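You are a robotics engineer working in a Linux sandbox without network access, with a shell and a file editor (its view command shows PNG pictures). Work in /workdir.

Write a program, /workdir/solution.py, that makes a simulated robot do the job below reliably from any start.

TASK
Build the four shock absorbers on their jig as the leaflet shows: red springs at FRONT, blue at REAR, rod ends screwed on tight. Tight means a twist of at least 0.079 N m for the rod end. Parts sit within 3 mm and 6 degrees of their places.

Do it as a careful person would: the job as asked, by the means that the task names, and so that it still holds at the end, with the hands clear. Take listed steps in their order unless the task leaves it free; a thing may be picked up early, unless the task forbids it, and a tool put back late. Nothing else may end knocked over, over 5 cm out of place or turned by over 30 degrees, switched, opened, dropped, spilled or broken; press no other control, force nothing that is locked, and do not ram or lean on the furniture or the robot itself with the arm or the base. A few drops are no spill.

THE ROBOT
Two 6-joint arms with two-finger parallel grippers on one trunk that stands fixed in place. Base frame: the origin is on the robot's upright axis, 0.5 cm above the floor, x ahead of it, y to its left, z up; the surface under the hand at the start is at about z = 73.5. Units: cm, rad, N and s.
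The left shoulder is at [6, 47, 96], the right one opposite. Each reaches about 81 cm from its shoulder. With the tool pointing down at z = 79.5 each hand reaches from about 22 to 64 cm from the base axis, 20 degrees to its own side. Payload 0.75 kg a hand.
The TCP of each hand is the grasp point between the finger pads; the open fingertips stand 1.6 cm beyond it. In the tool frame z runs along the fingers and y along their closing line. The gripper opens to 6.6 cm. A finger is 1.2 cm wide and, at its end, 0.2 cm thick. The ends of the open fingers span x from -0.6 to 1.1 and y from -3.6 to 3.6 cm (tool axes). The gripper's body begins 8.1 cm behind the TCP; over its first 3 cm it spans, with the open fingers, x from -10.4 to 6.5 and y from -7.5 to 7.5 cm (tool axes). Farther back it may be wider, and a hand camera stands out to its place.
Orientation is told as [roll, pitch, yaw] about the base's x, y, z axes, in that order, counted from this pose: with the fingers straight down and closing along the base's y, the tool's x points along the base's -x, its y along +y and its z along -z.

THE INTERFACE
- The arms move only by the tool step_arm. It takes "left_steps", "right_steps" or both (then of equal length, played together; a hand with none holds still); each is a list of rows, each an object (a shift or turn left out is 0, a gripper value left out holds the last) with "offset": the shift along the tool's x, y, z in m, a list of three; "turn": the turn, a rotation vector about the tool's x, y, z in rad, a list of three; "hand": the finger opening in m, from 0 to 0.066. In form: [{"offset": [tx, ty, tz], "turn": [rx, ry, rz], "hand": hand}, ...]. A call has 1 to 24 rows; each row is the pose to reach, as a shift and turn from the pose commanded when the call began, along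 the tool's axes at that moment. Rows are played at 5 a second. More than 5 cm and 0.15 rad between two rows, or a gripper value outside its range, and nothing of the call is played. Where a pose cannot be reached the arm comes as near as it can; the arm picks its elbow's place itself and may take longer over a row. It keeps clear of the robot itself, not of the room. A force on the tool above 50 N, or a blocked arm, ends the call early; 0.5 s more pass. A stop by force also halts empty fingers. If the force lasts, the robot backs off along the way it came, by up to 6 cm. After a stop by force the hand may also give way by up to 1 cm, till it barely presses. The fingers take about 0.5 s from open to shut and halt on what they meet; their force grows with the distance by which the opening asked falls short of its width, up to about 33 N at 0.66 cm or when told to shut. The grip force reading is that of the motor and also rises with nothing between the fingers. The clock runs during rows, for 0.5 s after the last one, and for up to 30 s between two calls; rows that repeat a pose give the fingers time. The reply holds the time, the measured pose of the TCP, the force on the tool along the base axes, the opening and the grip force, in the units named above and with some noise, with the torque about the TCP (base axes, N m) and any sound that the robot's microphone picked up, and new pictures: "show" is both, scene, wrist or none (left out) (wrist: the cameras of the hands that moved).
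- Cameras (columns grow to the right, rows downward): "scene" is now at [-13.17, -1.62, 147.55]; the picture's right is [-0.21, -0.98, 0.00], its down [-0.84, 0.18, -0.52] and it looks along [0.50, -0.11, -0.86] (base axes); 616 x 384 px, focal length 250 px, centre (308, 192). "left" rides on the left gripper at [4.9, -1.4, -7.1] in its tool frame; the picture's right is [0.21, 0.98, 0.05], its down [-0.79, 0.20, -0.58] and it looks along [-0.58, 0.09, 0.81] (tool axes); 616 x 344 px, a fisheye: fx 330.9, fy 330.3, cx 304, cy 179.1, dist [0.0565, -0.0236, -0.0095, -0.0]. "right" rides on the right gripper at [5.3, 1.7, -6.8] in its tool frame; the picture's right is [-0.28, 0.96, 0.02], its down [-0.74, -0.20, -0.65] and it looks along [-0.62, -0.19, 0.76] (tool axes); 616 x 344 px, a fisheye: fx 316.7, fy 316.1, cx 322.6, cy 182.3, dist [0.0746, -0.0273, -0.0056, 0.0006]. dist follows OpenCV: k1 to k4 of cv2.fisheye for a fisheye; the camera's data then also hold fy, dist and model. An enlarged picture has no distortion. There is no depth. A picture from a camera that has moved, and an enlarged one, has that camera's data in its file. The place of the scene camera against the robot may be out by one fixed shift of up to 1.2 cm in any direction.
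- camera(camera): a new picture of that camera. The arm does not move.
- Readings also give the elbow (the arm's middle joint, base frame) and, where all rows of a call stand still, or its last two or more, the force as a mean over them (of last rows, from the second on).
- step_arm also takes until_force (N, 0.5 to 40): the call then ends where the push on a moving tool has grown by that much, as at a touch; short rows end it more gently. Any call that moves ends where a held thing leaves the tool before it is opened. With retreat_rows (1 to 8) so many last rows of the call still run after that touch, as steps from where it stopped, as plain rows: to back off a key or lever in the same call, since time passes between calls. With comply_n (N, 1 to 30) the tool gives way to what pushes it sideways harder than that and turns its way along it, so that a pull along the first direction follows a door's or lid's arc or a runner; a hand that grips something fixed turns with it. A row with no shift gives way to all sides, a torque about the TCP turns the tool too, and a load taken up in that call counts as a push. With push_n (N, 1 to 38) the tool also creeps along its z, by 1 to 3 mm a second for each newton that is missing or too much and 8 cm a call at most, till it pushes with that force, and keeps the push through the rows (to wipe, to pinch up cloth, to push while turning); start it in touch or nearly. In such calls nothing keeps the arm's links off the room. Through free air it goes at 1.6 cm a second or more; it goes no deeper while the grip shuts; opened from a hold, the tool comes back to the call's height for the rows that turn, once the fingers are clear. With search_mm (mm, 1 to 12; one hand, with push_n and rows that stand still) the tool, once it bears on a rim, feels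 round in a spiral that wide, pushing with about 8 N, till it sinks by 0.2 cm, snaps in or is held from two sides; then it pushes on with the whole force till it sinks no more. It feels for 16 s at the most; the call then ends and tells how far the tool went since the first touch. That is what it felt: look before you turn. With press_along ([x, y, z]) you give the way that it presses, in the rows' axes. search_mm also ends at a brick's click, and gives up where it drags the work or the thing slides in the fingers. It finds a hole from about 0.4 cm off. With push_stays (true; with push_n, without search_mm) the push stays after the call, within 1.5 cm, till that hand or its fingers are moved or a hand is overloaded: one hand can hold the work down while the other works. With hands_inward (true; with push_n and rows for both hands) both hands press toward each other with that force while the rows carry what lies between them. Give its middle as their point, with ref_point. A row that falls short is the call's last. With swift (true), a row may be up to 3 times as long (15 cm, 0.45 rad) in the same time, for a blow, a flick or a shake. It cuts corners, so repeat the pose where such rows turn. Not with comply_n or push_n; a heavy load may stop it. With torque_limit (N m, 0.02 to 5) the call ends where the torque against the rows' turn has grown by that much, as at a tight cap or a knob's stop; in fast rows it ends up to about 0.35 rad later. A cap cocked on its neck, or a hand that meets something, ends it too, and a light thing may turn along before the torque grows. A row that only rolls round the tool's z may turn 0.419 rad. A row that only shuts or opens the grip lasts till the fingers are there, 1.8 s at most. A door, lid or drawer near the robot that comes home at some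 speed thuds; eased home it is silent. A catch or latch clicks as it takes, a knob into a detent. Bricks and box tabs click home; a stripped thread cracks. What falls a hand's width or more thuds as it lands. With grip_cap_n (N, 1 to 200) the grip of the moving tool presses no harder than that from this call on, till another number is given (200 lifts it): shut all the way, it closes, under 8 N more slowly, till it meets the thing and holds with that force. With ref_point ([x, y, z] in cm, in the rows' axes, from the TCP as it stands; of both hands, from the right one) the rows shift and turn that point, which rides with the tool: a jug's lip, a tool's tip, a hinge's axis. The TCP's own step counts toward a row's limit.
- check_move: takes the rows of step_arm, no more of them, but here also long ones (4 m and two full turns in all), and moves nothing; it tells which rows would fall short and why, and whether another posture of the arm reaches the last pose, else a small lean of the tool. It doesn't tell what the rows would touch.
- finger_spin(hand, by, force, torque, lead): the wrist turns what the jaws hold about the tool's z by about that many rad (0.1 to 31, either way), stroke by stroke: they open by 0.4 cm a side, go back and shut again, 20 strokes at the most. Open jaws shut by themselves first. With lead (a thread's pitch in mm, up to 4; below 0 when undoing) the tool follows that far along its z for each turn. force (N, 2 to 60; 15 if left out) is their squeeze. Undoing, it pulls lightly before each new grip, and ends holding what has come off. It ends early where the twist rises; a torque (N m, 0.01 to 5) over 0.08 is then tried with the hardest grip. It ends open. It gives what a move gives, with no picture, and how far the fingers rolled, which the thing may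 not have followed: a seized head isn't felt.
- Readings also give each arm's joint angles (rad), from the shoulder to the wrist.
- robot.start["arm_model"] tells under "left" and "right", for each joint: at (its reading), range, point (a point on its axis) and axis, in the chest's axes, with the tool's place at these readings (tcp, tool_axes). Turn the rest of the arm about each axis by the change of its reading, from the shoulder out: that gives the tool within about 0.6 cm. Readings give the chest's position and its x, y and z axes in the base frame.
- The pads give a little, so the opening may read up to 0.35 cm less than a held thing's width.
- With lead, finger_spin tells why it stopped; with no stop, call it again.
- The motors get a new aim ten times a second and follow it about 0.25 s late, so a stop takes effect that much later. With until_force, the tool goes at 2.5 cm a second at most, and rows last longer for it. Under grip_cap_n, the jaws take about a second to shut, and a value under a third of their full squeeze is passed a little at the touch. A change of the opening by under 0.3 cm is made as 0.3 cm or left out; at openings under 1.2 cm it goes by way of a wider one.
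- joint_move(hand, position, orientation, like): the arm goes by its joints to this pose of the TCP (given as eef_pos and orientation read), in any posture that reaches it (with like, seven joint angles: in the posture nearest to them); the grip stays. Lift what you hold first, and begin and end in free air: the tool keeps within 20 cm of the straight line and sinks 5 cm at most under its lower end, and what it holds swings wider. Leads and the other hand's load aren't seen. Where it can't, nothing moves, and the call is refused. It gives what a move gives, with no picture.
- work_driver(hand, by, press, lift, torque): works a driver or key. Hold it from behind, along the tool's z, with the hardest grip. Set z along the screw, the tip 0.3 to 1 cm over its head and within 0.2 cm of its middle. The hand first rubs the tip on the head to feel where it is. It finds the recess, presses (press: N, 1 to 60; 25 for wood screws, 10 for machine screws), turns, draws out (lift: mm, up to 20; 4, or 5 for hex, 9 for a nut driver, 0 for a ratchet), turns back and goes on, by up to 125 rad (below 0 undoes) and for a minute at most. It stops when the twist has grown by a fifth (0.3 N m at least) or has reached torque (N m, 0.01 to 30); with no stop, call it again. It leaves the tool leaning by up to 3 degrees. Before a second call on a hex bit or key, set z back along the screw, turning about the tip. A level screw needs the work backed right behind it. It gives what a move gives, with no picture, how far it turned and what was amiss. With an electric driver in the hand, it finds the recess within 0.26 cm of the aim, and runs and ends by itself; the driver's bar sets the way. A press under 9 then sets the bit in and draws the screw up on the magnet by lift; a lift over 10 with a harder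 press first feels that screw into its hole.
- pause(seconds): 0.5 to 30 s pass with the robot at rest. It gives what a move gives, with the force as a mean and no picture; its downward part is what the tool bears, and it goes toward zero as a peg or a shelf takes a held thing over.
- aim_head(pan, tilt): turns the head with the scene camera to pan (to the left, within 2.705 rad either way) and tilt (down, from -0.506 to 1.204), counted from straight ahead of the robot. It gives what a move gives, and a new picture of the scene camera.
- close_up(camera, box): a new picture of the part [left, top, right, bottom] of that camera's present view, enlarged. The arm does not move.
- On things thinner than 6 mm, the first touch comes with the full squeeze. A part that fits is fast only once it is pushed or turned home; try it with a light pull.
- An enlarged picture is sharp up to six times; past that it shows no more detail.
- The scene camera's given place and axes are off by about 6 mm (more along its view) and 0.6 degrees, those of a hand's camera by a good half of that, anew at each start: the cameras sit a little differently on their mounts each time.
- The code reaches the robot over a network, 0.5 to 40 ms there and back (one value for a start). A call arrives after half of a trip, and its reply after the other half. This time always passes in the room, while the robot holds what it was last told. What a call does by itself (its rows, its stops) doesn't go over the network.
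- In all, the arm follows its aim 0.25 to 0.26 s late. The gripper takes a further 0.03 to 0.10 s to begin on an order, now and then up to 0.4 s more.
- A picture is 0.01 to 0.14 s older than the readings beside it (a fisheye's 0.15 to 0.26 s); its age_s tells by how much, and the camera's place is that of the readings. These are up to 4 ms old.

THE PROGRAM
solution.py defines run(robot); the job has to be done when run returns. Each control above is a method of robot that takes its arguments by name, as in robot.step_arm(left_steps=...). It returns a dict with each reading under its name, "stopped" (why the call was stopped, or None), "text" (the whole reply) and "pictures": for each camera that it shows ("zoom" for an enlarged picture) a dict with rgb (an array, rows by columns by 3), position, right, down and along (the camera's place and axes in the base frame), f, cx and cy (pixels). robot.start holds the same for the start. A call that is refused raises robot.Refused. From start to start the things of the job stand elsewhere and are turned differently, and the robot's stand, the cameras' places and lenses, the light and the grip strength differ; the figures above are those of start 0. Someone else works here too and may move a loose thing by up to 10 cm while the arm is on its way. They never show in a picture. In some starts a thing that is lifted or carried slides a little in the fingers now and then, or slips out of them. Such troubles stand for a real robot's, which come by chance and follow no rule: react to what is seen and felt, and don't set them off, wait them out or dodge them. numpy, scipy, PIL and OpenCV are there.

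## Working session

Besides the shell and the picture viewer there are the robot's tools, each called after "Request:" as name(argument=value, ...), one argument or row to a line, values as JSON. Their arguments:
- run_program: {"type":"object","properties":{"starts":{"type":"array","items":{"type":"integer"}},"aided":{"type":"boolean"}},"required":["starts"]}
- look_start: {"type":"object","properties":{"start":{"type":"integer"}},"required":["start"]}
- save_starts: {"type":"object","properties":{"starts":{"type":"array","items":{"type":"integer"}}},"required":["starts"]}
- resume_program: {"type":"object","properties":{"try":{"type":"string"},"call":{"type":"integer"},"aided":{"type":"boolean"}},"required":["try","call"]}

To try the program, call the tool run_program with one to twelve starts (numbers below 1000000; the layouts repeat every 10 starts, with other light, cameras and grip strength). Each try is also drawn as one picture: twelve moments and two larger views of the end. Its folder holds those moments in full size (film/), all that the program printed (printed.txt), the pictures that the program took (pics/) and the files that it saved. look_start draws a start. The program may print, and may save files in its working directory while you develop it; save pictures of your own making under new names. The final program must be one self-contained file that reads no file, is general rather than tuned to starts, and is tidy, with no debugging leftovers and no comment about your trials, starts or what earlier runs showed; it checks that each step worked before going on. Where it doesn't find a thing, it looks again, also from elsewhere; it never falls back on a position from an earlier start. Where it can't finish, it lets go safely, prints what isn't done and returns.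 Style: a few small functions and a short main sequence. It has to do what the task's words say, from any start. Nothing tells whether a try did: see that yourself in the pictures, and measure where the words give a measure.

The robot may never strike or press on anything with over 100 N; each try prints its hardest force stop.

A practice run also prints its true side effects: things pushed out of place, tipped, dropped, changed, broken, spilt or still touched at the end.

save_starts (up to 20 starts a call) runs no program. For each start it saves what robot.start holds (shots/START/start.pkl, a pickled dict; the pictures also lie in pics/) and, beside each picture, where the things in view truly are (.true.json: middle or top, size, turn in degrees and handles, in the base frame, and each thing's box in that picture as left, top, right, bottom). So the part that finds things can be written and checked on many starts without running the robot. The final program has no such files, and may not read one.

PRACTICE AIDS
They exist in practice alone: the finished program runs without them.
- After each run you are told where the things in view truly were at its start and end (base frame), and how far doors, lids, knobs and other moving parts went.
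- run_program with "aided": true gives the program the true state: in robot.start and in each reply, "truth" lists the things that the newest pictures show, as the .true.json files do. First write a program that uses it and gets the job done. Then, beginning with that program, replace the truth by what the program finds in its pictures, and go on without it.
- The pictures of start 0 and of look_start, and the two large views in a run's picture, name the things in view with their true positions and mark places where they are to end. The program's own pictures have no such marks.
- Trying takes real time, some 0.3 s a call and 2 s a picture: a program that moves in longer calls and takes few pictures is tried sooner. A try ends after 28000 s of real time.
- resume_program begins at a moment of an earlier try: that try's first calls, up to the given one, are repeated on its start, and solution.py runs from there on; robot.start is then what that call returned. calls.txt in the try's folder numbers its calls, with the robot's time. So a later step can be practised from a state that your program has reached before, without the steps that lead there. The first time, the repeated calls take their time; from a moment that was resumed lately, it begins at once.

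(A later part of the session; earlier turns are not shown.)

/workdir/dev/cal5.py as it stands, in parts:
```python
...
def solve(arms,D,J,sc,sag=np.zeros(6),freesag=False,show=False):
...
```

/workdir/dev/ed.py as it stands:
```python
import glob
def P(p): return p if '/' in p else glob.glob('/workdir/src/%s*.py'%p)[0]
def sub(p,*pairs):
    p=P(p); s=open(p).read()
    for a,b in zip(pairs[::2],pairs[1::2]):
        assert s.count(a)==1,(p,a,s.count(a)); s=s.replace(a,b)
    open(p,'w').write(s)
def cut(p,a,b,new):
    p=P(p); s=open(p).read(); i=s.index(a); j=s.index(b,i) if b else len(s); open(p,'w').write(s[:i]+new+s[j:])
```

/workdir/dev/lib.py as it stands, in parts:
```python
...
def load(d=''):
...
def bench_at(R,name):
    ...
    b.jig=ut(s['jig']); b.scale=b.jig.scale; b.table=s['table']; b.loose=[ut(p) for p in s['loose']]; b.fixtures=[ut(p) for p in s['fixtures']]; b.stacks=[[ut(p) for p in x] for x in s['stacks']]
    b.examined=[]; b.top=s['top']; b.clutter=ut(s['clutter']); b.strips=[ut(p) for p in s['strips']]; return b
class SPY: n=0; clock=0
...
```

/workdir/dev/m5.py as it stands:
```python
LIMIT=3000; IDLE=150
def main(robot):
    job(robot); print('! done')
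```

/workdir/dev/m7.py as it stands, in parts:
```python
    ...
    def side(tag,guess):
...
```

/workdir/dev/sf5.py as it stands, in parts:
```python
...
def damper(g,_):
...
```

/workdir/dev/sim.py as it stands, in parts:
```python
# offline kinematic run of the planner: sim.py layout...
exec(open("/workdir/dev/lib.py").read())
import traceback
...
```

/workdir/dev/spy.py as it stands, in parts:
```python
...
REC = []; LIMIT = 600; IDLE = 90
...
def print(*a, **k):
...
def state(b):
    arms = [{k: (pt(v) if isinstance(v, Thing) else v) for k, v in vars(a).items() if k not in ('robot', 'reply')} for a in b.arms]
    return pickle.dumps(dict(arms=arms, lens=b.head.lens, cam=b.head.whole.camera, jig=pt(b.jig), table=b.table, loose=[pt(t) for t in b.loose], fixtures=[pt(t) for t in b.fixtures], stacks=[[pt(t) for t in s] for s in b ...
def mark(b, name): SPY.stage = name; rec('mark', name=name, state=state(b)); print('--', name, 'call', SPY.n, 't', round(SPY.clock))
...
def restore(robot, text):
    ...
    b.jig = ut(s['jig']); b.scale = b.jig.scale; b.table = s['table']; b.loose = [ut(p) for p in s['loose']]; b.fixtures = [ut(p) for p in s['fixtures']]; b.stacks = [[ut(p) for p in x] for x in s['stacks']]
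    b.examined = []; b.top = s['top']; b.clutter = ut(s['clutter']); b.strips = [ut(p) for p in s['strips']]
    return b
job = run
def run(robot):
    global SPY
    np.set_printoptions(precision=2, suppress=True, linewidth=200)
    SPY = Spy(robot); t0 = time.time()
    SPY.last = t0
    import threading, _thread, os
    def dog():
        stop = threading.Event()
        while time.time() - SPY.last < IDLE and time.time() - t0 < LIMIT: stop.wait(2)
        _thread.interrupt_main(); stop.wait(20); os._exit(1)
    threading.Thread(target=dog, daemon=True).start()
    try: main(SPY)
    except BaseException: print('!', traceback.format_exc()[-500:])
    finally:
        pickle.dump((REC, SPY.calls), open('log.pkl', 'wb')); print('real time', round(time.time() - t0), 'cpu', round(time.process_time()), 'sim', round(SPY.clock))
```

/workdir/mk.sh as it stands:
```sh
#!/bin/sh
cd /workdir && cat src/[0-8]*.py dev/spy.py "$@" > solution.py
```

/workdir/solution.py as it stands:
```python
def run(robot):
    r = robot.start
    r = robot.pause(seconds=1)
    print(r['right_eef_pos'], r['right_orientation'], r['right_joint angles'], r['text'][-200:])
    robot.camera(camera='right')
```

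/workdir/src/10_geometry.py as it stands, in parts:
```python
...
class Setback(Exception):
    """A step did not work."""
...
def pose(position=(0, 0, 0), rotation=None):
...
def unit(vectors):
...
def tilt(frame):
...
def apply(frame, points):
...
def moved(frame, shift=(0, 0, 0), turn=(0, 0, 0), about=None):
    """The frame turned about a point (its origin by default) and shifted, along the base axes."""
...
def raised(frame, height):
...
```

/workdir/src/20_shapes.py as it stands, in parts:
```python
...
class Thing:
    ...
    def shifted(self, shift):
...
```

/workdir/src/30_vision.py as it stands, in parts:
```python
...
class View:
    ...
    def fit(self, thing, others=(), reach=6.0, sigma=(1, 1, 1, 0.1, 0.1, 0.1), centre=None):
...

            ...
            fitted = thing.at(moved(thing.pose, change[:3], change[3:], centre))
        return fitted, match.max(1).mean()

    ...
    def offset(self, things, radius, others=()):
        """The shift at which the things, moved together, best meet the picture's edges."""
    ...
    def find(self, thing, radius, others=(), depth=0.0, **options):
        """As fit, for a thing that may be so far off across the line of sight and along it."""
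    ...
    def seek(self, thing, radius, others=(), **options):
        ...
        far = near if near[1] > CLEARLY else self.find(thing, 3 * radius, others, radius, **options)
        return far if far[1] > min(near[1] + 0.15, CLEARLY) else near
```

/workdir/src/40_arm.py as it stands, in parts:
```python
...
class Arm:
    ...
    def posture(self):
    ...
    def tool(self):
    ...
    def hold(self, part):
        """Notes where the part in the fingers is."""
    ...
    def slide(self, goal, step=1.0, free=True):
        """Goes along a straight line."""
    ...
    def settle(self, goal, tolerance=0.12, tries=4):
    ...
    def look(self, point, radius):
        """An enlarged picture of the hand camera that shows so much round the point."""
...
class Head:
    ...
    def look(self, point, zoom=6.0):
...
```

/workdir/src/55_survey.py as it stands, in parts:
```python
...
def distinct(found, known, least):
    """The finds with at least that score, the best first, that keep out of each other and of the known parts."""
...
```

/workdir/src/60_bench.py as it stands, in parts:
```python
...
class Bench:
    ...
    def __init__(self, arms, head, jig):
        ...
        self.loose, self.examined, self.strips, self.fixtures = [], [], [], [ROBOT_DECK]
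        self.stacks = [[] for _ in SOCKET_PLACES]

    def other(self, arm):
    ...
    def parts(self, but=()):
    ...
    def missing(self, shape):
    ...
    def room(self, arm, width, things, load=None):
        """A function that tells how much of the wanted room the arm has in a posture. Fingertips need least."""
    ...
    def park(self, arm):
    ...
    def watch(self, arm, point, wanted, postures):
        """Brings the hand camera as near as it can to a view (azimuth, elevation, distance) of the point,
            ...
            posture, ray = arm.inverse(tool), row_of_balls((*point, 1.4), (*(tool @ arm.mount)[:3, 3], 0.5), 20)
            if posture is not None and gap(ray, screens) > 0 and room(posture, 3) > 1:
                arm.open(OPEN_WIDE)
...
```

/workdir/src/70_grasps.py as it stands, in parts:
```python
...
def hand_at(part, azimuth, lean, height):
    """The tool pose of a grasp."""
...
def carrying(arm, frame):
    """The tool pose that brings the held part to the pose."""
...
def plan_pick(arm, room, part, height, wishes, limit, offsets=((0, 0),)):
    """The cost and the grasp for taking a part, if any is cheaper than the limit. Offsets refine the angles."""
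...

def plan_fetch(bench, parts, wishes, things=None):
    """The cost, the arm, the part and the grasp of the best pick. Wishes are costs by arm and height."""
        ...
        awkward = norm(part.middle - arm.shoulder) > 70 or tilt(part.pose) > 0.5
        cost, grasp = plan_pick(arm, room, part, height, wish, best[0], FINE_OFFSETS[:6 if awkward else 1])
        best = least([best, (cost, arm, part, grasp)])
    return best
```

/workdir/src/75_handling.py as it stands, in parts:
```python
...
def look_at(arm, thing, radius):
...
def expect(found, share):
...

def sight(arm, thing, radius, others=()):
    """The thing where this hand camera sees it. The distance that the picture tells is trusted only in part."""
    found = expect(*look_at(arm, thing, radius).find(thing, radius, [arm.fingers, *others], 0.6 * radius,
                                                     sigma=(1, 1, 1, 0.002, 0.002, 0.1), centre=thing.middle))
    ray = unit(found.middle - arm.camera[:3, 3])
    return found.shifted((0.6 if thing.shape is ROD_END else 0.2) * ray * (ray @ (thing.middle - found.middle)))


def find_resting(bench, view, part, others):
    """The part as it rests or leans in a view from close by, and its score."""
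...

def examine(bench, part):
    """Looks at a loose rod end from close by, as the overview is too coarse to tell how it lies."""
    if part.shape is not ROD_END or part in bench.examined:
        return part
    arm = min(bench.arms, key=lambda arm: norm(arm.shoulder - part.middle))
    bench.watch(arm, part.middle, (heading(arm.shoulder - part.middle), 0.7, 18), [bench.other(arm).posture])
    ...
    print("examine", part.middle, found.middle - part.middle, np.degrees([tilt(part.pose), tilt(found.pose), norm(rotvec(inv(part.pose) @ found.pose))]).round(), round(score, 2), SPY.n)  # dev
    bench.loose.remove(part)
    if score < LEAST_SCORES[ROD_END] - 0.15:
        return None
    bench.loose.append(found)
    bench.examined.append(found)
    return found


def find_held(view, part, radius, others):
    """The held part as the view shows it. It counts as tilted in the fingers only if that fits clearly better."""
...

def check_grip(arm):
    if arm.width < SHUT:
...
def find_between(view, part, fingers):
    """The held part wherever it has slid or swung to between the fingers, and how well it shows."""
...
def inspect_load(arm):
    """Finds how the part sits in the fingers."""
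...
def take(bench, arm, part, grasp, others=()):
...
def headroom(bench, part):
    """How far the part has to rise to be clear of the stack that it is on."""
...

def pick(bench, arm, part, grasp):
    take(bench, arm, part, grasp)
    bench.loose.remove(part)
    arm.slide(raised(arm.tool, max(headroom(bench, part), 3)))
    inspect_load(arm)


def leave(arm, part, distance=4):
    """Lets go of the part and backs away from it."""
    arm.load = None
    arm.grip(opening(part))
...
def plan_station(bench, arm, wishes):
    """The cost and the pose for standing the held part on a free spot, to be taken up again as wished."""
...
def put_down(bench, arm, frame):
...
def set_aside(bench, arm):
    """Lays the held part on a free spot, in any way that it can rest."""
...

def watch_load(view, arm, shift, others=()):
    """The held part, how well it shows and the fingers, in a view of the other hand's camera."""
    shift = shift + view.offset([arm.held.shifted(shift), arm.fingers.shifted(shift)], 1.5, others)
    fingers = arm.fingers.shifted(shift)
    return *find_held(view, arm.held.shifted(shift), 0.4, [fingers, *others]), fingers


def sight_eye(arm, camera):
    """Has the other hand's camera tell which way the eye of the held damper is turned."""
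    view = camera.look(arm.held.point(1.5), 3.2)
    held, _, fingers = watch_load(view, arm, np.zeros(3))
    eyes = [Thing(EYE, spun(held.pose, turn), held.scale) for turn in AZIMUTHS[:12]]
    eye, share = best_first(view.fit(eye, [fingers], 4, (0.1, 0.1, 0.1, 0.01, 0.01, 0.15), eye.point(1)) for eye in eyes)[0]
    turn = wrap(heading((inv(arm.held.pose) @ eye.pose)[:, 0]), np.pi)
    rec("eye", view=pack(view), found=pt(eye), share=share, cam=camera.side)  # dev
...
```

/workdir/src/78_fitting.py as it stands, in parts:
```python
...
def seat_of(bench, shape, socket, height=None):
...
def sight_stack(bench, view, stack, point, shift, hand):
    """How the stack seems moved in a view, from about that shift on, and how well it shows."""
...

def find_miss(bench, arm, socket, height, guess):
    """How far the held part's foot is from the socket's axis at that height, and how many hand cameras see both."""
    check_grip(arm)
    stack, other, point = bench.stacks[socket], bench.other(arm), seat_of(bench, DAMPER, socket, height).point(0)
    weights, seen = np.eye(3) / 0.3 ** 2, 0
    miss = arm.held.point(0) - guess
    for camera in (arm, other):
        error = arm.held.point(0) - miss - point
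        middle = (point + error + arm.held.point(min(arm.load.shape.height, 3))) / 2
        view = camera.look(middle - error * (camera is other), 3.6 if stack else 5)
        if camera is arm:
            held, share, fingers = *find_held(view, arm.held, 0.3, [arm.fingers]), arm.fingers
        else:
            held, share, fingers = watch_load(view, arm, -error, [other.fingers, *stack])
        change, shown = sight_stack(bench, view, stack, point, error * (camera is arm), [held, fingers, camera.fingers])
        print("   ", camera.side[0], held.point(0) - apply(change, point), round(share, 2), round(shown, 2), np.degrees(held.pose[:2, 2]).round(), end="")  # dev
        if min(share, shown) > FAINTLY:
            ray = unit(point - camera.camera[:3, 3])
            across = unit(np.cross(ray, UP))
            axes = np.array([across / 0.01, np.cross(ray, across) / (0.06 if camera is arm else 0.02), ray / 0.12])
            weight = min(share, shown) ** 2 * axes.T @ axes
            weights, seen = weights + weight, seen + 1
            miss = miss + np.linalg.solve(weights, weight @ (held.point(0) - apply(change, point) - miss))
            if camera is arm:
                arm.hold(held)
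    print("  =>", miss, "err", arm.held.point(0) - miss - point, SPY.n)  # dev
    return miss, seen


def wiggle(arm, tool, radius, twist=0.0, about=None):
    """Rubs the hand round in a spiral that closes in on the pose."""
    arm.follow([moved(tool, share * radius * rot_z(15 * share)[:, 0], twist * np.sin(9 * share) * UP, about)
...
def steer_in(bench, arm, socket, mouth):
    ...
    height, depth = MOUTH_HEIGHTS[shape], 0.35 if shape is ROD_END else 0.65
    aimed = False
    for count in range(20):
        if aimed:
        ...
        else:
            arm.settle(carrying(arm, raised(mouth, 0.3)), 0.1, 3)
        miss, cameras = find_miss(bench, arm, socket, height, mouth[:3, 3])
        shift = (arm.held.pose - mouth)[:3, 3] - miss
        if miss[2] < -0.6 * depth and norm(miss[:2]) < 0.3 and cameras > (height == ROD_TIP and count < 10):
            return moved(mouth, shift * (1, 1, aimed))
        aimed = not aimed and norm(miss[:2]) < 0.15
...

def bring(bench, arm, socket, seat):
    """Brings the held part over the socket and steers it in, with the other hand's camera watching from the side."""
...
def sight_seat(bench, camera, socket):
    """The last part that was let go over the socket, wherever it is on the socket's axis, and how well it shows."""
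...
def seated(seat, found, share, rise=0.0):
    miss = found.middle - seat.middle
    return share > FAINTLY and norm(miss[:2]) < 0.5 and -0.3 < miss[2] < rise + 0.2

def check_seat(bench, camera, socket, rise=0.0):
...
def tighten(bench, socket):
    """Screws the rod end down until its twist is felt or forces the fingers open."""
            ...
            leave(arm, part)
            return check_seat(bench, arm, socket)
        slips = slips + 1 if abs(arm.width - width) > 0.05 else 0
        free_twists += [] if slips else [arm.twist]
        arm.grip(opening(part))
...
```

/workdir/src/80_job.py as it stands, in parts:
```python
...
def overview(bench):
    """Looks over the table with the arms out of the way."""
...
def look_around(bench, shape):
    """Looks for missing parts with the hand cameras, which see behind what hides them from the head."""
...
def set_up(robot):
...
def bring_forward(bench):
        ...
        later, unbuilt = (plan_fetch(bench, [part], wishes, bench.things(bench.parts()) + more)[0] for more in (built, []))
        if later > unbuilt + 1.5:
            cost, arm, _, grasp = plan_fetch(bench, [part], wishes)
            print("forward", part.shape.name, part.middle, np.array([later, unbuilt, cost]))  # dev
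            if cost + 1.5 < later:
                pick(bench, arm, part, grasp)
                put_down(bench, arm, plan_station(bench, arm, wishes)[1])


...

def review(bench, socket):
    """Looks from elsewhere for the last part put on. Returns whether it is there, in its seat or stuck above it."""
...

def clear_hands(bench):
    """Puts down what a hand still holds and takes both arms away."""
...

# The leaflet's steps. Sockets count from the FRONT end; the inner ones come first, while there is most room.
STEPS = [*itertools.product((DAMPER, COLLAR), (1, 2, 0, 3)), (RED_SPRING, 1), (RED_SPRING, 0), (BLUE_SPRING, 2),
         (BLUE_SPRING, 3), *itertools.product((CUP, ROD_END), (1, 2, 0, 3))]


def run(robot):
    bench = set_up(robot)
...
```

View /workdir/dev/a.png

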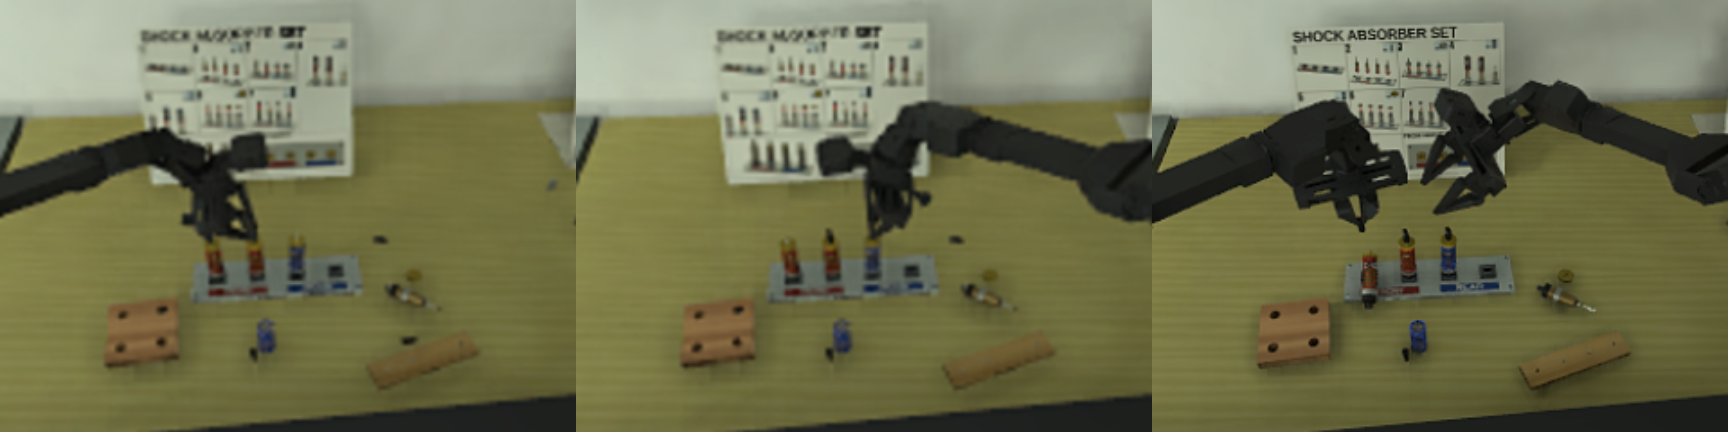

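```bash
cd /workdir/dev; cp -r ../src ../bak_035; python3 - <<'EOF'
from ed import *
sub('30','return fitted, match.max(1).mean()','return fitted, match.max(1).sum() / max(len(points), 25)',
'return far if far[1] > min(near[1] + 0.15, CLEARLY) else near','return far if far[1] > max(near[1], FAIRLY) + 0.1 else near')
sub('60','''        self.stacks = [[] for _ in SOCKET_PLACES]
''','''        self.stacks, self.tight, self.failed_grasps = [[] for _ in SOCKET_PLACES], [], []
''','if posture is not None and gap(ray, screens) > 0 and room(posture, 3) > 1:','if posture is not None and posture[2] > 0.55 and gap(ray, screens) > 0 and room(posture, 3) > 1:')
sub('70','''def plan_fetch(''','''def letdowns(bench, part):
    """The cost of each azimuth and lean for being like a grasp that has failed at this place."""
    failed = [(inv(part.pose) @ tool)[:3, :3] for tool in bench.failed_grasps if norm(tool[:3, 3] - part.middle) < 4]
    return sum(np.einsum("ijk,ik->j", GRASP_AXES, axes).reshape(len(AZIMUTHS), -1) > 2.85 for axes in failed)


def plan_fetch(''',
'''        cost, grasp = plan_pick(arm, room, part, height, wish, best[0], FINE_OFFSETS[:6 if awkward else 1])
''','''        cost, grasp = plan_pick(arm, room, part, height, wish + letdowns(bench, part), best[0],
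                                FINE_OFFSETS[:6 if awkward else 1])
''')
cut('75','def sight(','def find_resting(','''def sight(arm, thing, radius, others=()):
    """The thing where this hand camera sees it. The distance that the picture tells is trusted only in part."""
    sigma = 1, 1, 1, 0.002, 0.002, 0.1 if thing.shape is ROD_END or np.sin(tilt(thing.pose)) > 0.5 else 0.0005
    found = expect(*look_at(arm, thing, radius).find(thing, radius, [arm.fingers, *others], 0.6 * radius,
                                                     sigma=sigma, centre=thing.middle))
    return drawn_toward(found, thing, arm.camera, 0.3)


''')
sub('75','''def sight(arm''','''def drawn_toward(found, expected, camera, share):
    """The find, moved along the line of sight by a share of the way to the expected distance."""
    ray = unit(found.middle - camera[:3, 3])
    return found.shifted(share * ray * (ray @ (expected.middle - found.middle)))


def sight(arm''',
'''    if part.shape is not ROD_END or part in bench.examined:
        return part
''','',
'''    if score < LEAST_SCORES[ROD_END] - 0.15:
        return None
    bench.loose.append(found)
    bench.examined.append(found)
    return found
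''','''    bench.loose += distinct([(found, score)], bench.parts(), LEAST_SCORES[ROD_END] - 0.1)
    bench.examined.append(found)
    return found
''',
'''def pick(bench, arm, part, grasp):
    take(bench, arm, part, grasp)
    bench.loose.remove(part)
    arm.slide(raised(arm.tool, max(headroom(bench, part), 3)))
    inspect_load(arm)
''','''def pick(bench, arm, part, grasp):
    try:
        take(bench, arm, part, grasp)
        bench.loose.remove(part)
        arm.slide(raised(arm.tool, max(headroom(bench, part), 3)))
        inspect_load(arm)
    except Setback:
        bench.failed_grasps.append(hand_at(part, *grasp))
        raise
''')
cut('75','def find_held(','def check_grip','''def find_held(view, part, radius, others, may_tilt=True):
    """The held part as the view shows it. It counts as tilted in the fingers only if that fits clearly better."""
    straight, share = view.find(part, radius, others, sigma=(0.2, 0.2, 0.2, 0.0005, 0.0005, 0.005), centre=part.middle)
    tilted, better = view.fit(straight, others, 16, (0.1, 0.1, 0.1, 0.1, 0.1, 0.05), straight.middle)
    return (tilted, better) if may_tilt and better > share + 0.12 / part.shape.height else (straight, share)


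''')
cut('75','def watch_load(','def sight_eye','''def watch_load(view, arm, shift, others=()):
    """The held part, how well it shows and the fingers, in a view of the other hand's camera."""
    shift = shift + view.offset([arm.held.shifted(shift), arm.fingers.shifted(shift)], 1.5, others)
    expected, fingers = arm.held.shifted(shift), arm.fingers.shifted(shift)
    held, share = find_held(view, expected, 0.4, [fingers, *others])
    if share < CLEARLY:
        slid, better = find_between(view, expected, fingers)
        held, share = (slid, better) if better > max(share + 0.1, CLEARLY) else (held, share)
    if share > CLEARLY:
        arm.hold(drawn_toward(held, expected, view.camera, 1).shifted(-shift))
    return held, share, fingers


''')
cut('78','def find_miss(','def wiggle(','''def find_miss(bench, arm, socket, height, guess):
    """How far the held part's foot is from the socket's axis at that height, and how many hand cameras see both."""
    check_grip(arm)
    shape, stack, other = arm.load.shape, bench.stacks[socket], bench.other(arm)
    point, mouth = (seat_of(bench, shape, socket, level).point(0) for level in (height, MOUTH_HEIGHTS[shape]))
    miss, weights, seen = arm.held.point(0) - guess, np.eye(3) / 0.3 ** 2, 0
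    for camera in (other, arm):
        error, top = arm.held.point(0) - miss - point, arm.held.point(min(shape.height, 3))
        radius = max(norm(top - mouth - error) / 2 + 1.2, 3.6 if stack else 5)
        view = camera.look((mouth + error + top) / 2 - error * (camera is other), radius)
        if camera is other:
            held, share, fingers = watch_load(view, arm, -error, [other.fingers, *stack])
            miss = arm.held.point(0) - guess
        else:
            held, share, fingers = *find_held(view, arm.held, 0.3, [arm.fingers], share < CLEARLY), arm.fingers
        change, shown = sight_stack(bench, view, stack, point, error * (camera is arm), [held, fingers, camera.fingers])
        print("   ", camera.side[0], held.point(0) - apply(change, point), round(share, 2), round(shown, 2), np.degrees(held.pose[:2, 2]).round(), end="")  # dev
        if min(share, shown) > FAIRLY:
            ray = unit(point - camera.camera[:3, 3])
            across = unit(np.cross(ray, UP))
            axes = np.array([across / 0.01, np.cross(ray, across) / (0.06 if camera is arm else 0.02), ray / 0.12])
            weight = min(share, shown) ** 2 * axes.T @ axes
            weights, seen = weights + weight, seen + 1
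            miss = miss + np.linalg.solve(weights, weight @ (held.point(0) - apply(change, point) - miss))
            if camera is arm:
                arm.hold(held)
    print("  =>", miss, "err", arm.held.point(0) - miss - point, SPY.n)  # dev
    return miss, seen


''')
sub('78','''    aimed = False
''','''    aimed, blind = False, 0
''',
'''        else:
            arm.settle(carrying(arm, raised(mouth, 0.3)), 0.1, 3)
''','''        else:
            arm.settle(carrying(arm, raised(mouth, 0.3)), 0.1, 3)
            if shape is DAMPER and count % 6 > 3:
                sight_eye(arm, bench.other(arm))
''')
cut('78','''        shift = (arm.held.pose - mouth)[:3, 3] - miss''','def bring(','''        shift, beside = (arm.held.pose - mouth)[:3, 3] - miss, norm(miss[:2]) > 0.28 * cameras
        if miss[2] < -0.6 * depth and not beside and cameras > (height == ROD_TIP and count < 10):
            return moved(mouth, shift * (1, 1, aimed))
        aimed, blind = not aimed and norm(miss[:2]) < 0.15 and cameras > 0, 0 if cameras else blind + 1
        if blind > 2:
            raise Setback(f"the {shape.name} does not show over its place")
        if miss[2] > 0 or beside:
            mouth = moved(mouth, shift)
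    raise Setback(f"the {shape.name} does not go in")


''')
sub('78','return share > FAINTLY and norm(miss[:2]) < 0.5','return share > FAIRLY and norm(miss[:2]) < 0.5',
'''            return check_seat(bench, arm, socket)
''','''            check_seat(bench, arm, socket)
            return bench.tight.append(part)
''')
sub('80','''        bench.loose.remove(part)
        bench.examined.append(examine(bench, part))
        bench.loose.append(bench.examined[-1])
''','''        examine(bench, part)
''',
'''        if later > unbuilt + 1.5:
            cost, arm, _, grasp = plan_fetch(bench, [part], wishes)
''','''        if later > unbuilt + 1.5:
            part = examine(bench, part) if part.shape is ROD_END and part not in bench.examined else part
            cost, arm, _, grasp = plan_fetch(bench, [part] if part in bench.loose else [], wishes)
''',
'''                put_down(bench, arm, plan_station(bench, arm, wishes)[1])
''','''                frame = plan_station(bench, arm, wishes)[1]
                set_aside(bench, arm) if frame is None else put_down(bench, arm, frame)
''')
cut('80','def review(','def clear_hands','''def sight_top(bench, socket):
    """The top part of a stack and how well it shows, from a second place if it is not seated as seen from the first."""
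    seat = bench.stacks[socket][-1]
    arms = sorted((arm for arm in bench.arms if not arm.load), key=lambda arm: norm(arm.shoulder - seat.middle))
    sights = []
    for arm, turn in zip(arms * 2, (0.7, 0.3)):
        bench.park(bench.other(arm))
        bench.watch(arm, seat.middle, (np.pi - turn * arm.outward, 0.3, 20), [bench.other(arm).posture])
        sights.append(sight_seat(bench, arm, socket))
        if seated(seat, *sights[-1], THREAD_LENGTH * (seat.shape is ROD_END)):
            return seat, sights[-1][1]
    return max(sights, key=lambda sight: sight[1], default=(seat, 0))


def review(bench, socket):
    """Strikes the parts off a stack that are not in their seats. Returns whether one is stuck above its seat."""
    for seat in bench.stacks[socket][::-1]:
        found, share = sight_top(bench, socket)
        if found is seat:
            break
        bench.stacks[socket].pop()
        if share > FAIRLY + 0.1:
            bench.loose.append(found)
            bench.examined.append(found)
            return True
    return False


def has(bench, shape, socket):
    return any(part.shape is shape for part in bench.stacks[socket])


def find_parts(bench, shape, socket):
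    """Finds out anew where the parts are. One that is nowhere else may be on this damper."""
    overview(bench)
    if not any(part.shape is shape for part in bench.loose):
        look_around(bench, shape)
    if not any(part.shape is shape for part in bench.loose):
        bench.stacks[socket].append(seat_of(bench, shape, socket))
        review(bench, socket)


def put_on(bench, shape, socket, attempt, search_anew):
    """One attempt at a step. After some failed ones, a part that is still in a hand is grasped afresh."""
    for arm in bench.arms:
        if arm.load and (arm.load.shape is not shape or attempt in (3, 6) and shape is not DAMPER):
            set_aside(bench, arm)
    holding = any(arm.load for arm in bench.arms)
    if search_anew and not holding and not has(bench, shape, socket):
        find_parts(bench, shape, socket)
    if not has(bench, shape, socket):
        if shape is DAMPER and not holding and attempt < 3:
            bring_forward(bench)
        arm, plan = get_ready(bench, shape, socket, holding and attempt % 3 == 2)
        mark(bench, f"ready {shape.name} {socket}")  # dev
        fit(bench, arm, socket, *plan)
    if shape is ROD_END:
        mark(bench, f"screw {socket}")  # dev
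        tighten(bench, socket)


# The leaflet's steps. Sockets count from the FRONT end; the inner ones come first, while there is most room.
STEPS = [*itertools.product((DAMPER, COLLAR), (1, 2, 0, 3)), (RED_SPRING, 1), (RED_SPRING, 0), (BLUE_SPRING, 2),
         (BLUE_SPRING, 3), *itertools.product((CUP, ROD_END), (1, 2, 0, 3))]


def next_part(bench, socket):
    """What the shock absorber needs next, or None when it is finished."""
    done = [part.shape for part in bench.stacks[socket] if part.shape is not ROD_END or part in bench.tight]
    return next((shape for shape, place in STEPS if place == socket and shape not in done), None)


def persist(bench, shape, socket):
    """Tries a step until it is done or an earlier one turns out to be undone. Returns False on giving up."""
    for attempt in range(8):
        try:
            mark(bench, f"{shape.name} {socket} try {attempt}")  # dev
            for arm in bench.arms if attempt else ():
                withdraw(bench, arm)
            search_anew = not review(bench, socket) if attempt else socket == 1 or bench.missing(shape)
            if next_part(bench, socket) is shape:
                put_on(bench, shape, socket, attempt, search_anew)
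            return True
        except Setback as setback:
            print(f"Setback: {setback}")
            print(traceback.format_exc())  # dev
    return False


''')
cut('80','''# The leaflet's steps. Sockets count from the FRONT end; the inner ones come first, while there is most room.
STEPS = [*itertools.product((DAMPER, COLLAR), (1, 2, 0, 3)), (RED_SPRING, 1), (RED_SPRING, 0), (BLUE_SPRING, 2),
         (BLUE_SPRING, 3), *itertools.product((CUP, ROD_END), (1, 2, 0, 3))]


def run''',None,'''def run(robot):
    bench = set_up(robot)
    if bench is None:
        print("Not done: nothing is built, as the jig was not found.")
        return
    REC.clear()  # dev
    given_up = []
    for _ in range(2 * len(STEPS)):
        due = [(shape, socket) for shape, socket in STEPS if next_part(bench, socket) is shape and socket not in given_up]
        if due and not persist(bench, *due[0]):
            given_up.append(due[0][1])
            clear_hands(bench)
    clear_hands(bench)
    for socket in range(len(SOCKET_PLACES)):
        if next_part(bench, socket):
            print(f"Not done: shock absorber {socket + 1} from the front, from its {next_part(bench, socket).name} on.")
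''')
sub('/workdir/dev/spy.py','b.examined = [];','b.examined = []; b.failed_grasps = []; b.tight = [x[-1] for k, x in enumerate(b.stacks) if k in s.get("tight", ())];',
'n=SPY.n, top','tight=[k for k, x in enumerate(b.stacks) if x and x[-1] in b.tight], n=SPY.n, top')
sub('/workdir/dev/lib.py','b.examined=[];','b.examined=[]; b.failed_grasps=[]; b.tight=[];')
EOF
cat sv2.py; cd ..; ./mk.sh dev/m5.py; python3 -c "import solution"
```

```text
from lib import *
ims=[];maps=[];out=[]
for s in range(10):
    v,jig,z,T=pan2(s); b=Bench.__new__(Bench); b.table=z; b.jig=jig; b.scale=jig.scale; b.top=None; b.loose=[]; b.fixtures=[]; b.strips=[]; b.stacks=[[],[],[],[]]
    t0=time.time(); SCORES.clear(); survey(b,v); print('==',s,round(time.time()-t0,1),[b.missing(k) for k in COUNTS],'err',max(min(norm(t.middle-p.middle) for p in b.loose if p.shape is t.shape) for t in T).round(2),len(b.clutter.balls),len(b.fixtures[0].balls))
    print(' | '.join(' '.join(['%d'%(100*q) for p,q in SCORES if p.shape is k][:COUNTS[k]+1]) for k in COUNTS))
    ims+=[draw(v,[p],crop=64,k=3,gain=1.8) for p,q in SCORES if p.shape is ROD_END][:5]
    G=grid(np.arange(88,16,-.3),np.arange(58,-75,-.3),[z]); U=v.project(G).reshape(240,-1,2).astype(np.float32)
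    im=cv2.remap(cv2.GaussianBlur(gm(v,.8),(0,0),1.5),U,None,cv2.INTER_LINEAR)
    for t,c in ((b.clutter,(0,0,255)),(b.fixtures[0],(255,0,0)),*[(k,(0,255,0)) for k in b.strips]):
        for x,y,h,r in t.balls:
            if h<z+2: cv2.circle(im,(int((58-y)/.3),int((88-x)/.3)),int(r/.3),c)
    maps.append(im); out.append(dict(jig=(jig.pose,jig.scale),table=z,top=b.top,loose=[(t.shape.name,t.pose,t.scale) for t in b.loose],strips=[(t.shape.name,t.pose,t.scale) for t in b.strips],wall=b.fixtures[0].balls,clutter=b.clutter.balls))
tile(ims,'a.png',10); tile(maps,'b.png',4); pickle.dump(out,open('worlds.pkl','wb'))
```

```bash
cd /workdir/dev; sed -i 's/b.top=None; b.loose/b.arms=[]; b.top=None; b.loose/' sv2.py; timeout 560 python3 sv2.py
```

```text
strip [ 33.142 -29.706  73.5  ] [0.696 0.472 0.495 0.457 0.464 0.345 0.308 0.328]
== 0 5.3 [0, 0, 0, 0, 0, 0] err 0.3 206 220
101 99 99 96 48 | 105 105 | 104 103 | 133 131 131 127 | 119 114 114 110 | 118 113 109 108
strip [ 41.794 -27.429  74.6  ] [0.591 0.493 0.492 0.478 0.463 0.416 0.296 0.284]
== 1 6.3 [0, 0, 0, 0, 0, 0] err 0.51 174 290
91 89 86 86 55 | 106 105 47 | 92 91 | 131 130 127 123 | 127 124 123 120 31 | 125 124 120 117 50
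strip [ 40.197 -39.034  74.3  ] [0.623 0.527 0.615 0.411 0.266 0.394 0.346 0.414]
== 2 6.1 [0, 0, 0, 0, 0, 0] err 0.35 161 300
96 93 88 88 75 | 106 105 | 100 96 | 137 136 132 129 | 116 116 109 105 | 124 124 122 93 54
strip [ 29.29 -23.35  74.1 ] [0.523 0.52  0.428 0.381 0.29  0.341 0.477 0.452]
== 3 8.0 [0, 0, 0, 0, 0, 0] err 0.14 168 230
91 88 87 87 69 | 105 97 | 103 99 42 | 136 133 133 129 | 120 120 117 116 51 | 127 124 122 106
strip [ 41.558 -30.304  74.5  ] [0.615 0.564 0.622 0.287 0.431 0.56  0.374 0.453]
== 4 5.4 [0, 0, 0, 0, 0, 0] err 0.21 188 280
107 106 104 97 60 | 107 102 | 105 101 | 130 127 126 121 | 129 126 125 118 49 | 120 114 107 100
strip [ 46.196 -35.301  73.4  ] [0.604 0.632 0.625 0.443 0.323 0.327 0.35  0.334]
== 5 5.9 [0, 0, 0, 0, 0, 0] err 0.42 199 280
98 96 95 94 56 | 107 106 | 104 97 | 139 139 133 133 50 | 120 120 118 112 50 | 129 124 122 121 51
strip [ 52.287 -16.96   73.5  ] [0.709 0.525 0.496 0.54  0.536 0.326 0.481 0.478]
== 6 6.2 [0, 0, 0, 0, 0, 0] err 0.52 315 370
93 89 89 84 65 | 102 97 40 | 104 98 | 136 132 131 129 | 118 113 112 111 | 126 121 115 114 36
strip [ 45.462 -48.132  73.3  ] [0.579 0.556 0.443 0.328 0.326 0.41  0.351 0.436]
== 7 4.8 [0, 0, 0, 0, 0, 0] err 0.42 59 220
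101 98 95 88 39 | 106 102 58 | 101 99 | 132 127 121 120 | 121 118 113 106 | 124 119 118 109
strip [ 49.253 -36.939  74.6  ] [0.577 0.621 0.615 0.583 0.419 0.333 0.324 0.421]
== 8 5.7 [0, 0, 0, 0, 0, 0] err 0.32 198 260
97 91 91 91 62 | 102 101 | 104 102 | 134 133 130 126 | 129 128 126 120 | 128 128 126 120
strip [ 43.944 -32.782  73.2  ] [0.555 0.547 0.433 0.458 0.5   0.456 0.292 0.368]
== 9 6.8 [0, 0, 0, 0, 0, 0] err 0.4 187 320
98 96 94 90 74 | 103 100 | 102 101 | 132 131 130 128 | 117 113 113 112 | 122 118 117 115
```

```bash
cd /workdir; sed -i 's/stop.wait(20); os._exit(1)/stop.wait(150); os._exit(1)/' dev/spy.py; cat > dev/m5.py <<'EOF'
LIMIT=2900; IDLE=200
def main(robot):
    job(robot); print('! done')
EOF
./mk.sh dev/m5.py; python3 -c "import solution"; df -h /workdir | tail -1
```

```text
/dev/vda        252G  5.3G   76G   7% /
```

Request:
run_program(
  starts=[41,42,44,47],
)

```text
start 41: the program ran to its end; ended at 2146 s after 1498 calls; force stops 0; side effects: sk cup1 does not stay where it was left; sk end3 does not stay where it was left; sk spring0 does not stay where it was left; picture: runs/036_start41/film.png
truly, at the start (base frame, cm): damper middle [36.8, 17.1, 80.7], turned -158.0 degrees; preload collar middle [64.7, 6.8, 75.3], turned 127.0 degrees; red coil spring middle [56.0, 15.3, 77.7], turned -48.0 degrees; yellow spring cup middle [63.9, -39.0, 75.4], turned 142.0 degrees; damper middle [43.0, 17.9, 80.7], turned -122.0 degrees; preload collar middle [66.4, -24.6, 75.3], turned 149.0 degrees; red coil spring middle [62.2, 1.8, 77.7], turned -42.0 degrees; yellow spring cup middle [56.8, -37.3, 75.4], turned -12.0 degrees; damper middle [37.6, 10.9, 80.7], turned -22.0 degrees; preload collar middle [52.6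, -41.0, 75.3], turned -19.0 degrees; blue coil spring middle [50.9, 28.7, 77.7], turned -145.0 degrees; yellow spring cup middle [72.1, -21.2, 75.4], turned -157.0 degrees; damper middle [43.8, 11.7, 80.7], turned 143.0 degrees; preload collar middle [65.0, -7.9, 75.3], turned -88.0 degrees; blue coil spring middle [52.3, 24.6, 77.7], turned -109.0 degrees; yellow spring cup middle [42.5, -10.2, 75.4], turned -178.0 degrees
truly, at the end (base frame, cm): damper middle [53.9, -17.0, 80.9], turned -92.0 degrees; preload collar middle [53.8, -17.0, 78.3], turned -129.0 degrees; red coil spring middle [53.3, 3.7, 81.6], turned -100.0 degrees; yellow spring cup middle [53.9, -17.0, 84.7], turned -118.0 degrees; damper middle [53.2, 3.7, 80.9], turned -88.0 degrees; red coil spring middle [64.3, 2.2, 77.7], turned -33.0 degrees; yellow spring cup middle [53.2, 3.7, 84.7], turned 180.0 degrees; damper middle [53.6, -10.2, 80.9], turned -91.0 degrees; blue coil spring middle [53.7, -10.2, 81.6], turned -95.0 degrees; yellow spring cup middle [72.1, -21.2, 75.4], turned -157.0 degrees; damper middle [61.9, 2.2, 75.9], turned -156.0 degrees; blue coil spring middle [53.8, -17.1, 81.6], turned 146.0 degrees; yellow spring cup middle [53.6, -10.2, 84.7], turned -124.0 degrees; rod end middle [50.8, -22.2, 75.3], turned 88.0 degrees; rod end middle [53.9, -17.0, 86.4], turned 174.0 degrees; lower gear case middle [47.0, -61.6, 77.1], turned -139.0 degrees
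Setback: the collar does not show in its seat @ 319 ready collar 1
Setback: the collar does not show over its place @ 370 ready collar 1
Setback: no damper can be picked up @ 457 damper 1 try 0
Setback: no damper can be picked up @ 477 damper 1 try 1
Setback: no damper can be picked up @ 494 damper 1 try 2
Setback: no damper can be picked up @ 538 damper 1 try 3
Setback: no damper can be picked up @ 582 damper 1 try 4
Setback: no damper can be picked up @ 599 damper 1 try 5
Setback: no damper can be picked up @ 616 damper 1 try 6
Setback: no damper can be picked up @ 633 damper 1 try 7
Setback: the blue spring is not where it was expected @ 823 blue spring 2 try 0
Setback: the blue spring is not where it was expected @ 845 blue spring 2 try 1
Not done: shock absorber 2 from the front, from its damper on. @ 1490 screw 3
! done @ 1490 screw 3
real time 2347 cpu 539 sim 2146 @ 1490 screw 3

start 42: the program ran to its end; ended at 2233 s after 1773 calls; force stops 0; side effects: none; picture: runs/036_start42/film.png
truly, at the start (base frame, cm): damper middle [34.8, 21.8, 80.0], turned -41.0 degrees; preload collar middle [55.4, -16.7, 74.7], turned -168.0 degrees; red coil spring middle [46.7, 13.2, 77.1], turned -40.0 degrees; yellow spring cup middle [38.0, -18.3, 74.9], turned 67.0 degrees; damper middle [40.5, 19.9, 80.0], turned 45.0 degrees; preload collar middle [30.2, -30.5, 74.7], turned -161.0 degrees; red coil spring middle [56.4, -4.1, 77.1], turned 115.0 degrees; yellow spring cup middle [56.6, -21.5, 74.9], turned -149.0 degrees; damper middle [32.9, 16.1, 80.0], turned -117.0 degrees; preload collar middle [52.1, -43.7, 74.7], turned -114.0 degrees; blue coil spring middle [60.9, 24.9, 77.1], turned 83.0 degrees; yellow spring cup middle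 [67.2, -27.8, 74.9], turned 107.0 degrees; damper middle [38.6, 14.2, 80.0], turned 31.0 degrees; preload collar middle [58.4, -49.1, 74.7], turned 88.0 degrees; blue coil spring middle [53.1, 16.7, 77.1], turned -101.0 degrees; yellow spring cup middle [67.0, -35.5, 74.9], turned 114.0 degrees
truly, at the end (base frame, cm): damper middle [48.0, -18.4, 80.1], turned -93.0 degrees; preload collar middle [48.0, -18.4, 77.6], turned 144.0 degrees; red coil spring middle [48.6, -5.3, 80.8], turned -82.0 degrees; yellow spring cup middle [48.7, -5.3, 83.8], turned 124.0 degrees; damper middle [48.9, 1.4, 80.1], turned 88.0 degrees; red coil spring middle [48.9, 1.3, 80.8], turned 111.0 degrees; yellow spring cup middle [48.0, -18.4, 83.8], turned 118.0 degrees; damper middle [48.6, -5.2, 80.1], turned -91.0 degrees; preload collar middle [48.3, -11.8, 77.6], turned 106.0 degrees; blue coil spring middle [48.3, -11.8, 80.8], turned 64.0 degrees; yellow spring cup middle [48.3, -11.8, 83.8], turned 132.0 degrees; damper middle [48.3, -11.8, 80.1], turned 86.0 degrees; preload collar middle [48.9, 1.3, 77.6], turned 124.0 degrees; blue coil spring middle [48.0, -18.4, 80.8], turned 152.0 degrees; yellow spring cup middle [48.9, 1.4, 83.8], turned -173.0 degrees; rod end middle [34.1, 0.3, 74.8], turned 78.0 degrees
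Setback: the rod end is not where it was expected @ 79 damper 1 try 0
Setback: the rod end is not where it was expected @ 117 damper 1 try 1
Setback: the cup does not show in its seat @ 730 ready cup 2
Setback: the rod end is not where it was expected @ 1036 rod end 2 try 0
Setback: the rod end is not where it was expected @ 1062 rod end 2 try 1
Setback: the rod end is not where it was expected @ 1302 rod end 0 try 0
Setback: the rod end is not where it was expected @ 1326 rod end 0 try 1
Setback: the rod end is not where it was expected @ 1350 rod end 0 try 2
Setback: the rod end is not where it was expected @ 1571 rod end 3 try 0
Setback: the rod end is not where it was expected @ 1598 rod end 3 try 1
Setback: the rod end is not where it was expected @ 1624 rod end 3 try 2
Setback: the rod end is not where it was expected @ 1651 rod end 3 try 3
Setback: the rod end is not where it was expected @ 1678 rod end 3 try 4
Setback: the rod end is not where it was expected @ 1703 rod end 3 try 5
Setback: the rod end is not where it was expected @ 1730 rod end 3 try 6
Setback: the rod end is not where it was expected @ 1755 rod end 3 try 7
Not done: shock absorber 4 from the front, from its rod end on. @ 1765 rod end 3 try 7
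! done @ 1765 rod end 3 try 7
real time 2121 cpu 320 sim 2233 @ 1765 rod end 3 try 7

start 44: the program ran to its end; ended at 1897 s after 1356 calls; force stops 8, the hardest at 50 N; side effects: none; picture: runs/036_start44/film.png
truly, at the start (base frame, cm): damper middle [46.4, 26.2, 81.0], turned -148.0 degrees; preload collar middle [42.4, -47.5, 75.0], turned -163.0 degrees; red coil spring middle [60.0, -0.5, 77.7], turned 88.0 degrees; yellow spring cup middle [41.5, -10.1, 75.2], turned -71.0 degrees; damper middle [53.1, 24.4, 81.0], turned 30.0 degrees; preload collar middle [67.4, -32.4, 75.0], turned 88.0 degrees; red coil spring middle [67.6, 9.9, 77.7], turned -71.0 degrees; yellow spring cup middle [58.8, -9.1, 75.2], turned 66.0 degrees; damper middle [44.6, 19.6, 81.0], turned -49.0 degrees; preload collar middle [64.0, -23.0, 75.0], turned -86.0 degrees; blue coil spring middle [53.6, 33.4, 77.7], turned 132.0 degrees; yellow spring cup middle [52.9, -45.7, 75.2], turned 170.0 degrees; damper middle [51.3, 17.8, 81.0], turned -15.0 degrees; preload collar middle [31.0, -29.6, 75.0], turned 132.0 degrees; blue coil spring middle [59.6, 5.1, 77.7], turned -71.0 degrees; yellow spring cup middle [57.0, -34.8, 75.2], turned -15.0 degrees
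truly, at the end (base frame, cm): damper middle [33.8, 8.4, 76.0], turned 71.0 degrees; preload collar middle [49.2, -17.2, 78.3], turned 114.0 degrees; red coil spring middle [49.8, 5.4, 82.0], turned 98.0 degrees; yellow spring cup middle [49.2, -17.2, 85.3], turned 15.0 degrees; damper middle [49.4, -9.6, 81.2], turned 85.0 degrees; preload collar middle [35.0, 8.1, 76.0], turned 76.0 degrees; red coil spring middle [67.6, 9.9, 77.7], turned -71.0 degrees; yellow spring cup middle [49.8, 5.4, 85.3], turned 73.0 degrees; damper middle [49.2, -17.1, 81.2], turned -95.0 degrees; preload collar middle [49.4, -9.6, 78.3], turned -91.0 degrees; blue coil spring middle [49.1, -17.2, 82.0], turned 35.0 degrees; yellow spring cup middle [49.4, -9.7, 85.3], turned -31.0 degrees; damper middle [49.9, 5.4, 81.2], turned 85.0 degrees; preload collar middle [49.8, 5.3, 78.3], turned 60.0 degrees; blue coil spring middle [49.4, -9.6, 82.0], turned -31.0 degrees; yellow spring cup middle [57.0, -34.8, 75.2], turned -15.0 degrees
Setback: the collar does not show in its seat @ 363 ready collar 1
Setback: the right arm was stopped: stopped (right hand): the force on the tool passed its limit at 50 N (the  @ 418 damper 1 try 0
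Setback: the right arm was stopped: stopped (right hand): the force on the tool passed its limit at 50 N (the  @ 421 damper 1 try 1
Setback: the right arm was stopped: stopped (right hand): the force on the tool passed its limit at 50 N (the  @ 424 damper 1 try 2
Setback: the right arm was stopped: stopped (right hand): the force on the tool passed its limit at 50 N (the  @ 429 damper 1 try 3
Setback: the right arm was stopped: stopped (right hand): the force on the tool passed its limit at 50 N (the  @ 432 damper 1 try 4
Setback: the right arm was stopped: stopped (right hand): the force on the tool passed its limit at 50 N (the  @ 435 damper 1 try 5
Setback: the right arm was stopped: stopped (right hand): the force on the tool passed its limit at 50 N (the  @ 438 damper 1 try 6
Setback: the right arm was stopped: stopped (right hand): the force on the tool passed its limit at 50 N (the  @ 441 damper 1 try 7
Setback: the blue spring does not show over its place @ 755 ready blue spring 3
Not done: shock absorber 2 from the front, from its damper on. @ 1347 screw 3
! done @ 1347 screw 3
real time 1815 cpu 326 sim 1897 @ 1347 screw 3

start 47: the program ran to its end; ended at 1811 s after 1436 calls; force stops 0; side effects: none; picture: runs/036_start47/film.png
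truly, at the start (base frame, cm): damper middle [40.0, 5.2, 79.7], turned -71.0 degrees; preload collar middle [37.0, -11.8, 73.8], turned 58.0 degrees; red coil spring middle [58.3, -0.2, 76.4], turned 148.0 degrees; yellow spring cup middle [61.7, -40.2, 73.9], turned -128.0 degrees; damper middle [46.5, 7.5, 79.7], turned -27.0 degrees; preload collar middle [43.1, -31.7, 73.8], turned 159.0 degrees; red coil spring middle [46.8, 14.7, 76.4], turned 34.0 degrees; yellow spring cup middle [49.9, -64.7, 73.9], turned -145.0 degrees; damper middle [42.2, -1.2, 79.7], turned 2.0 degrees; preload collar middle [62.0, -33.0, 73.8], turned -102.0 degrees; blue coil spring middle [68.3, -21.7, 76.4], turned -41.0 degrees; yellow spring cup middle [31.2, -60.0, 73.9], turned 104.0 degrees; damper middle [48.7, 1.0, 79.7], turned 127.0 degrees; preload collar middle [63.4, -48.8, 73.8], turned 46.0 degrees; blue coil spring middle [63.0, -2.8, 76.4], turned 64.0 degrees; yellow spring cup middle [64.0, -24.3, 73.9], turned -87.0 degrees
truly, at the end (base frame, cm): damper middle [51.4, -11.3, 79.9], turned -91.0 degrees; preload collar middle [52.0, -26.4, 77.1], turned -113.0 degrees; red coil spring middle [51.8, -18.9, 80.7], turned 123.0 degrees; yellow spring cup middle [61.7, -40.2, 73.9], turned -128.0 degrees; damper middle [52.3, -33.9, 79.9], turned 92.0 degrees; preload collar middle [51.4, -11.3, 77.1], turned 157.0 degrees; red coil spring middle [51.4, -11.4, 80.7], turned -75.0 degrees; yellow spring cup middle [51.8, -18.8, 84.0], turned -52.0 degrees; damper middle [51.7, -18.8, 79.9], turned -88.0 degrees; preload collar middle [52.3, -33.8, 77.1], turned -169.0 degrees; blue coil spring middle [52.1, -26.2, 80.7], turned -93.0 degrees; yellow spring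 cup middle [51.4, -11.4, 84.0], turned -149.0 degrees; damper middle [52.0, -26.3, 79.9], turned 89.0 degrees; preload collar middle [51.7, -18.8, 77.1], turned 122.0 degrees; blue coil spring middle [52.2, -33.9, 80.7], turned 68.0 degrees; yellow spring cup middle [52.0, -26.3, 84.0], turned -109.0 degrees
Setback: the cup is not where it was expected @ 560 cup 1 try 0
Setback: no cup can be picked up @ 742 cup 3 try 0
Setback: no cup can be picked up @ 778 cup 3 try 1
Setback: no cup can be picked up @ 814 cup 3 try 2
Setback: no cup can be picked up @ 850 cup 3 try 3
Setback: no cup can be picked up @ 885 cup 3 try 4
Setback: no cup can be picked up @ 921 cup 3 try 5
Setback: no cup can be picked up @ 957 cup 3 try 6
Setback: no cup can be picked up @ 994 cup 3 try 7
Not done: shock absorber 4 from the front, from its cup on. @ 1432 screw 0
! done @ 1432 screw 0
real time 1724 cpu 307 sim 1811 @ 1432 screw 0
```

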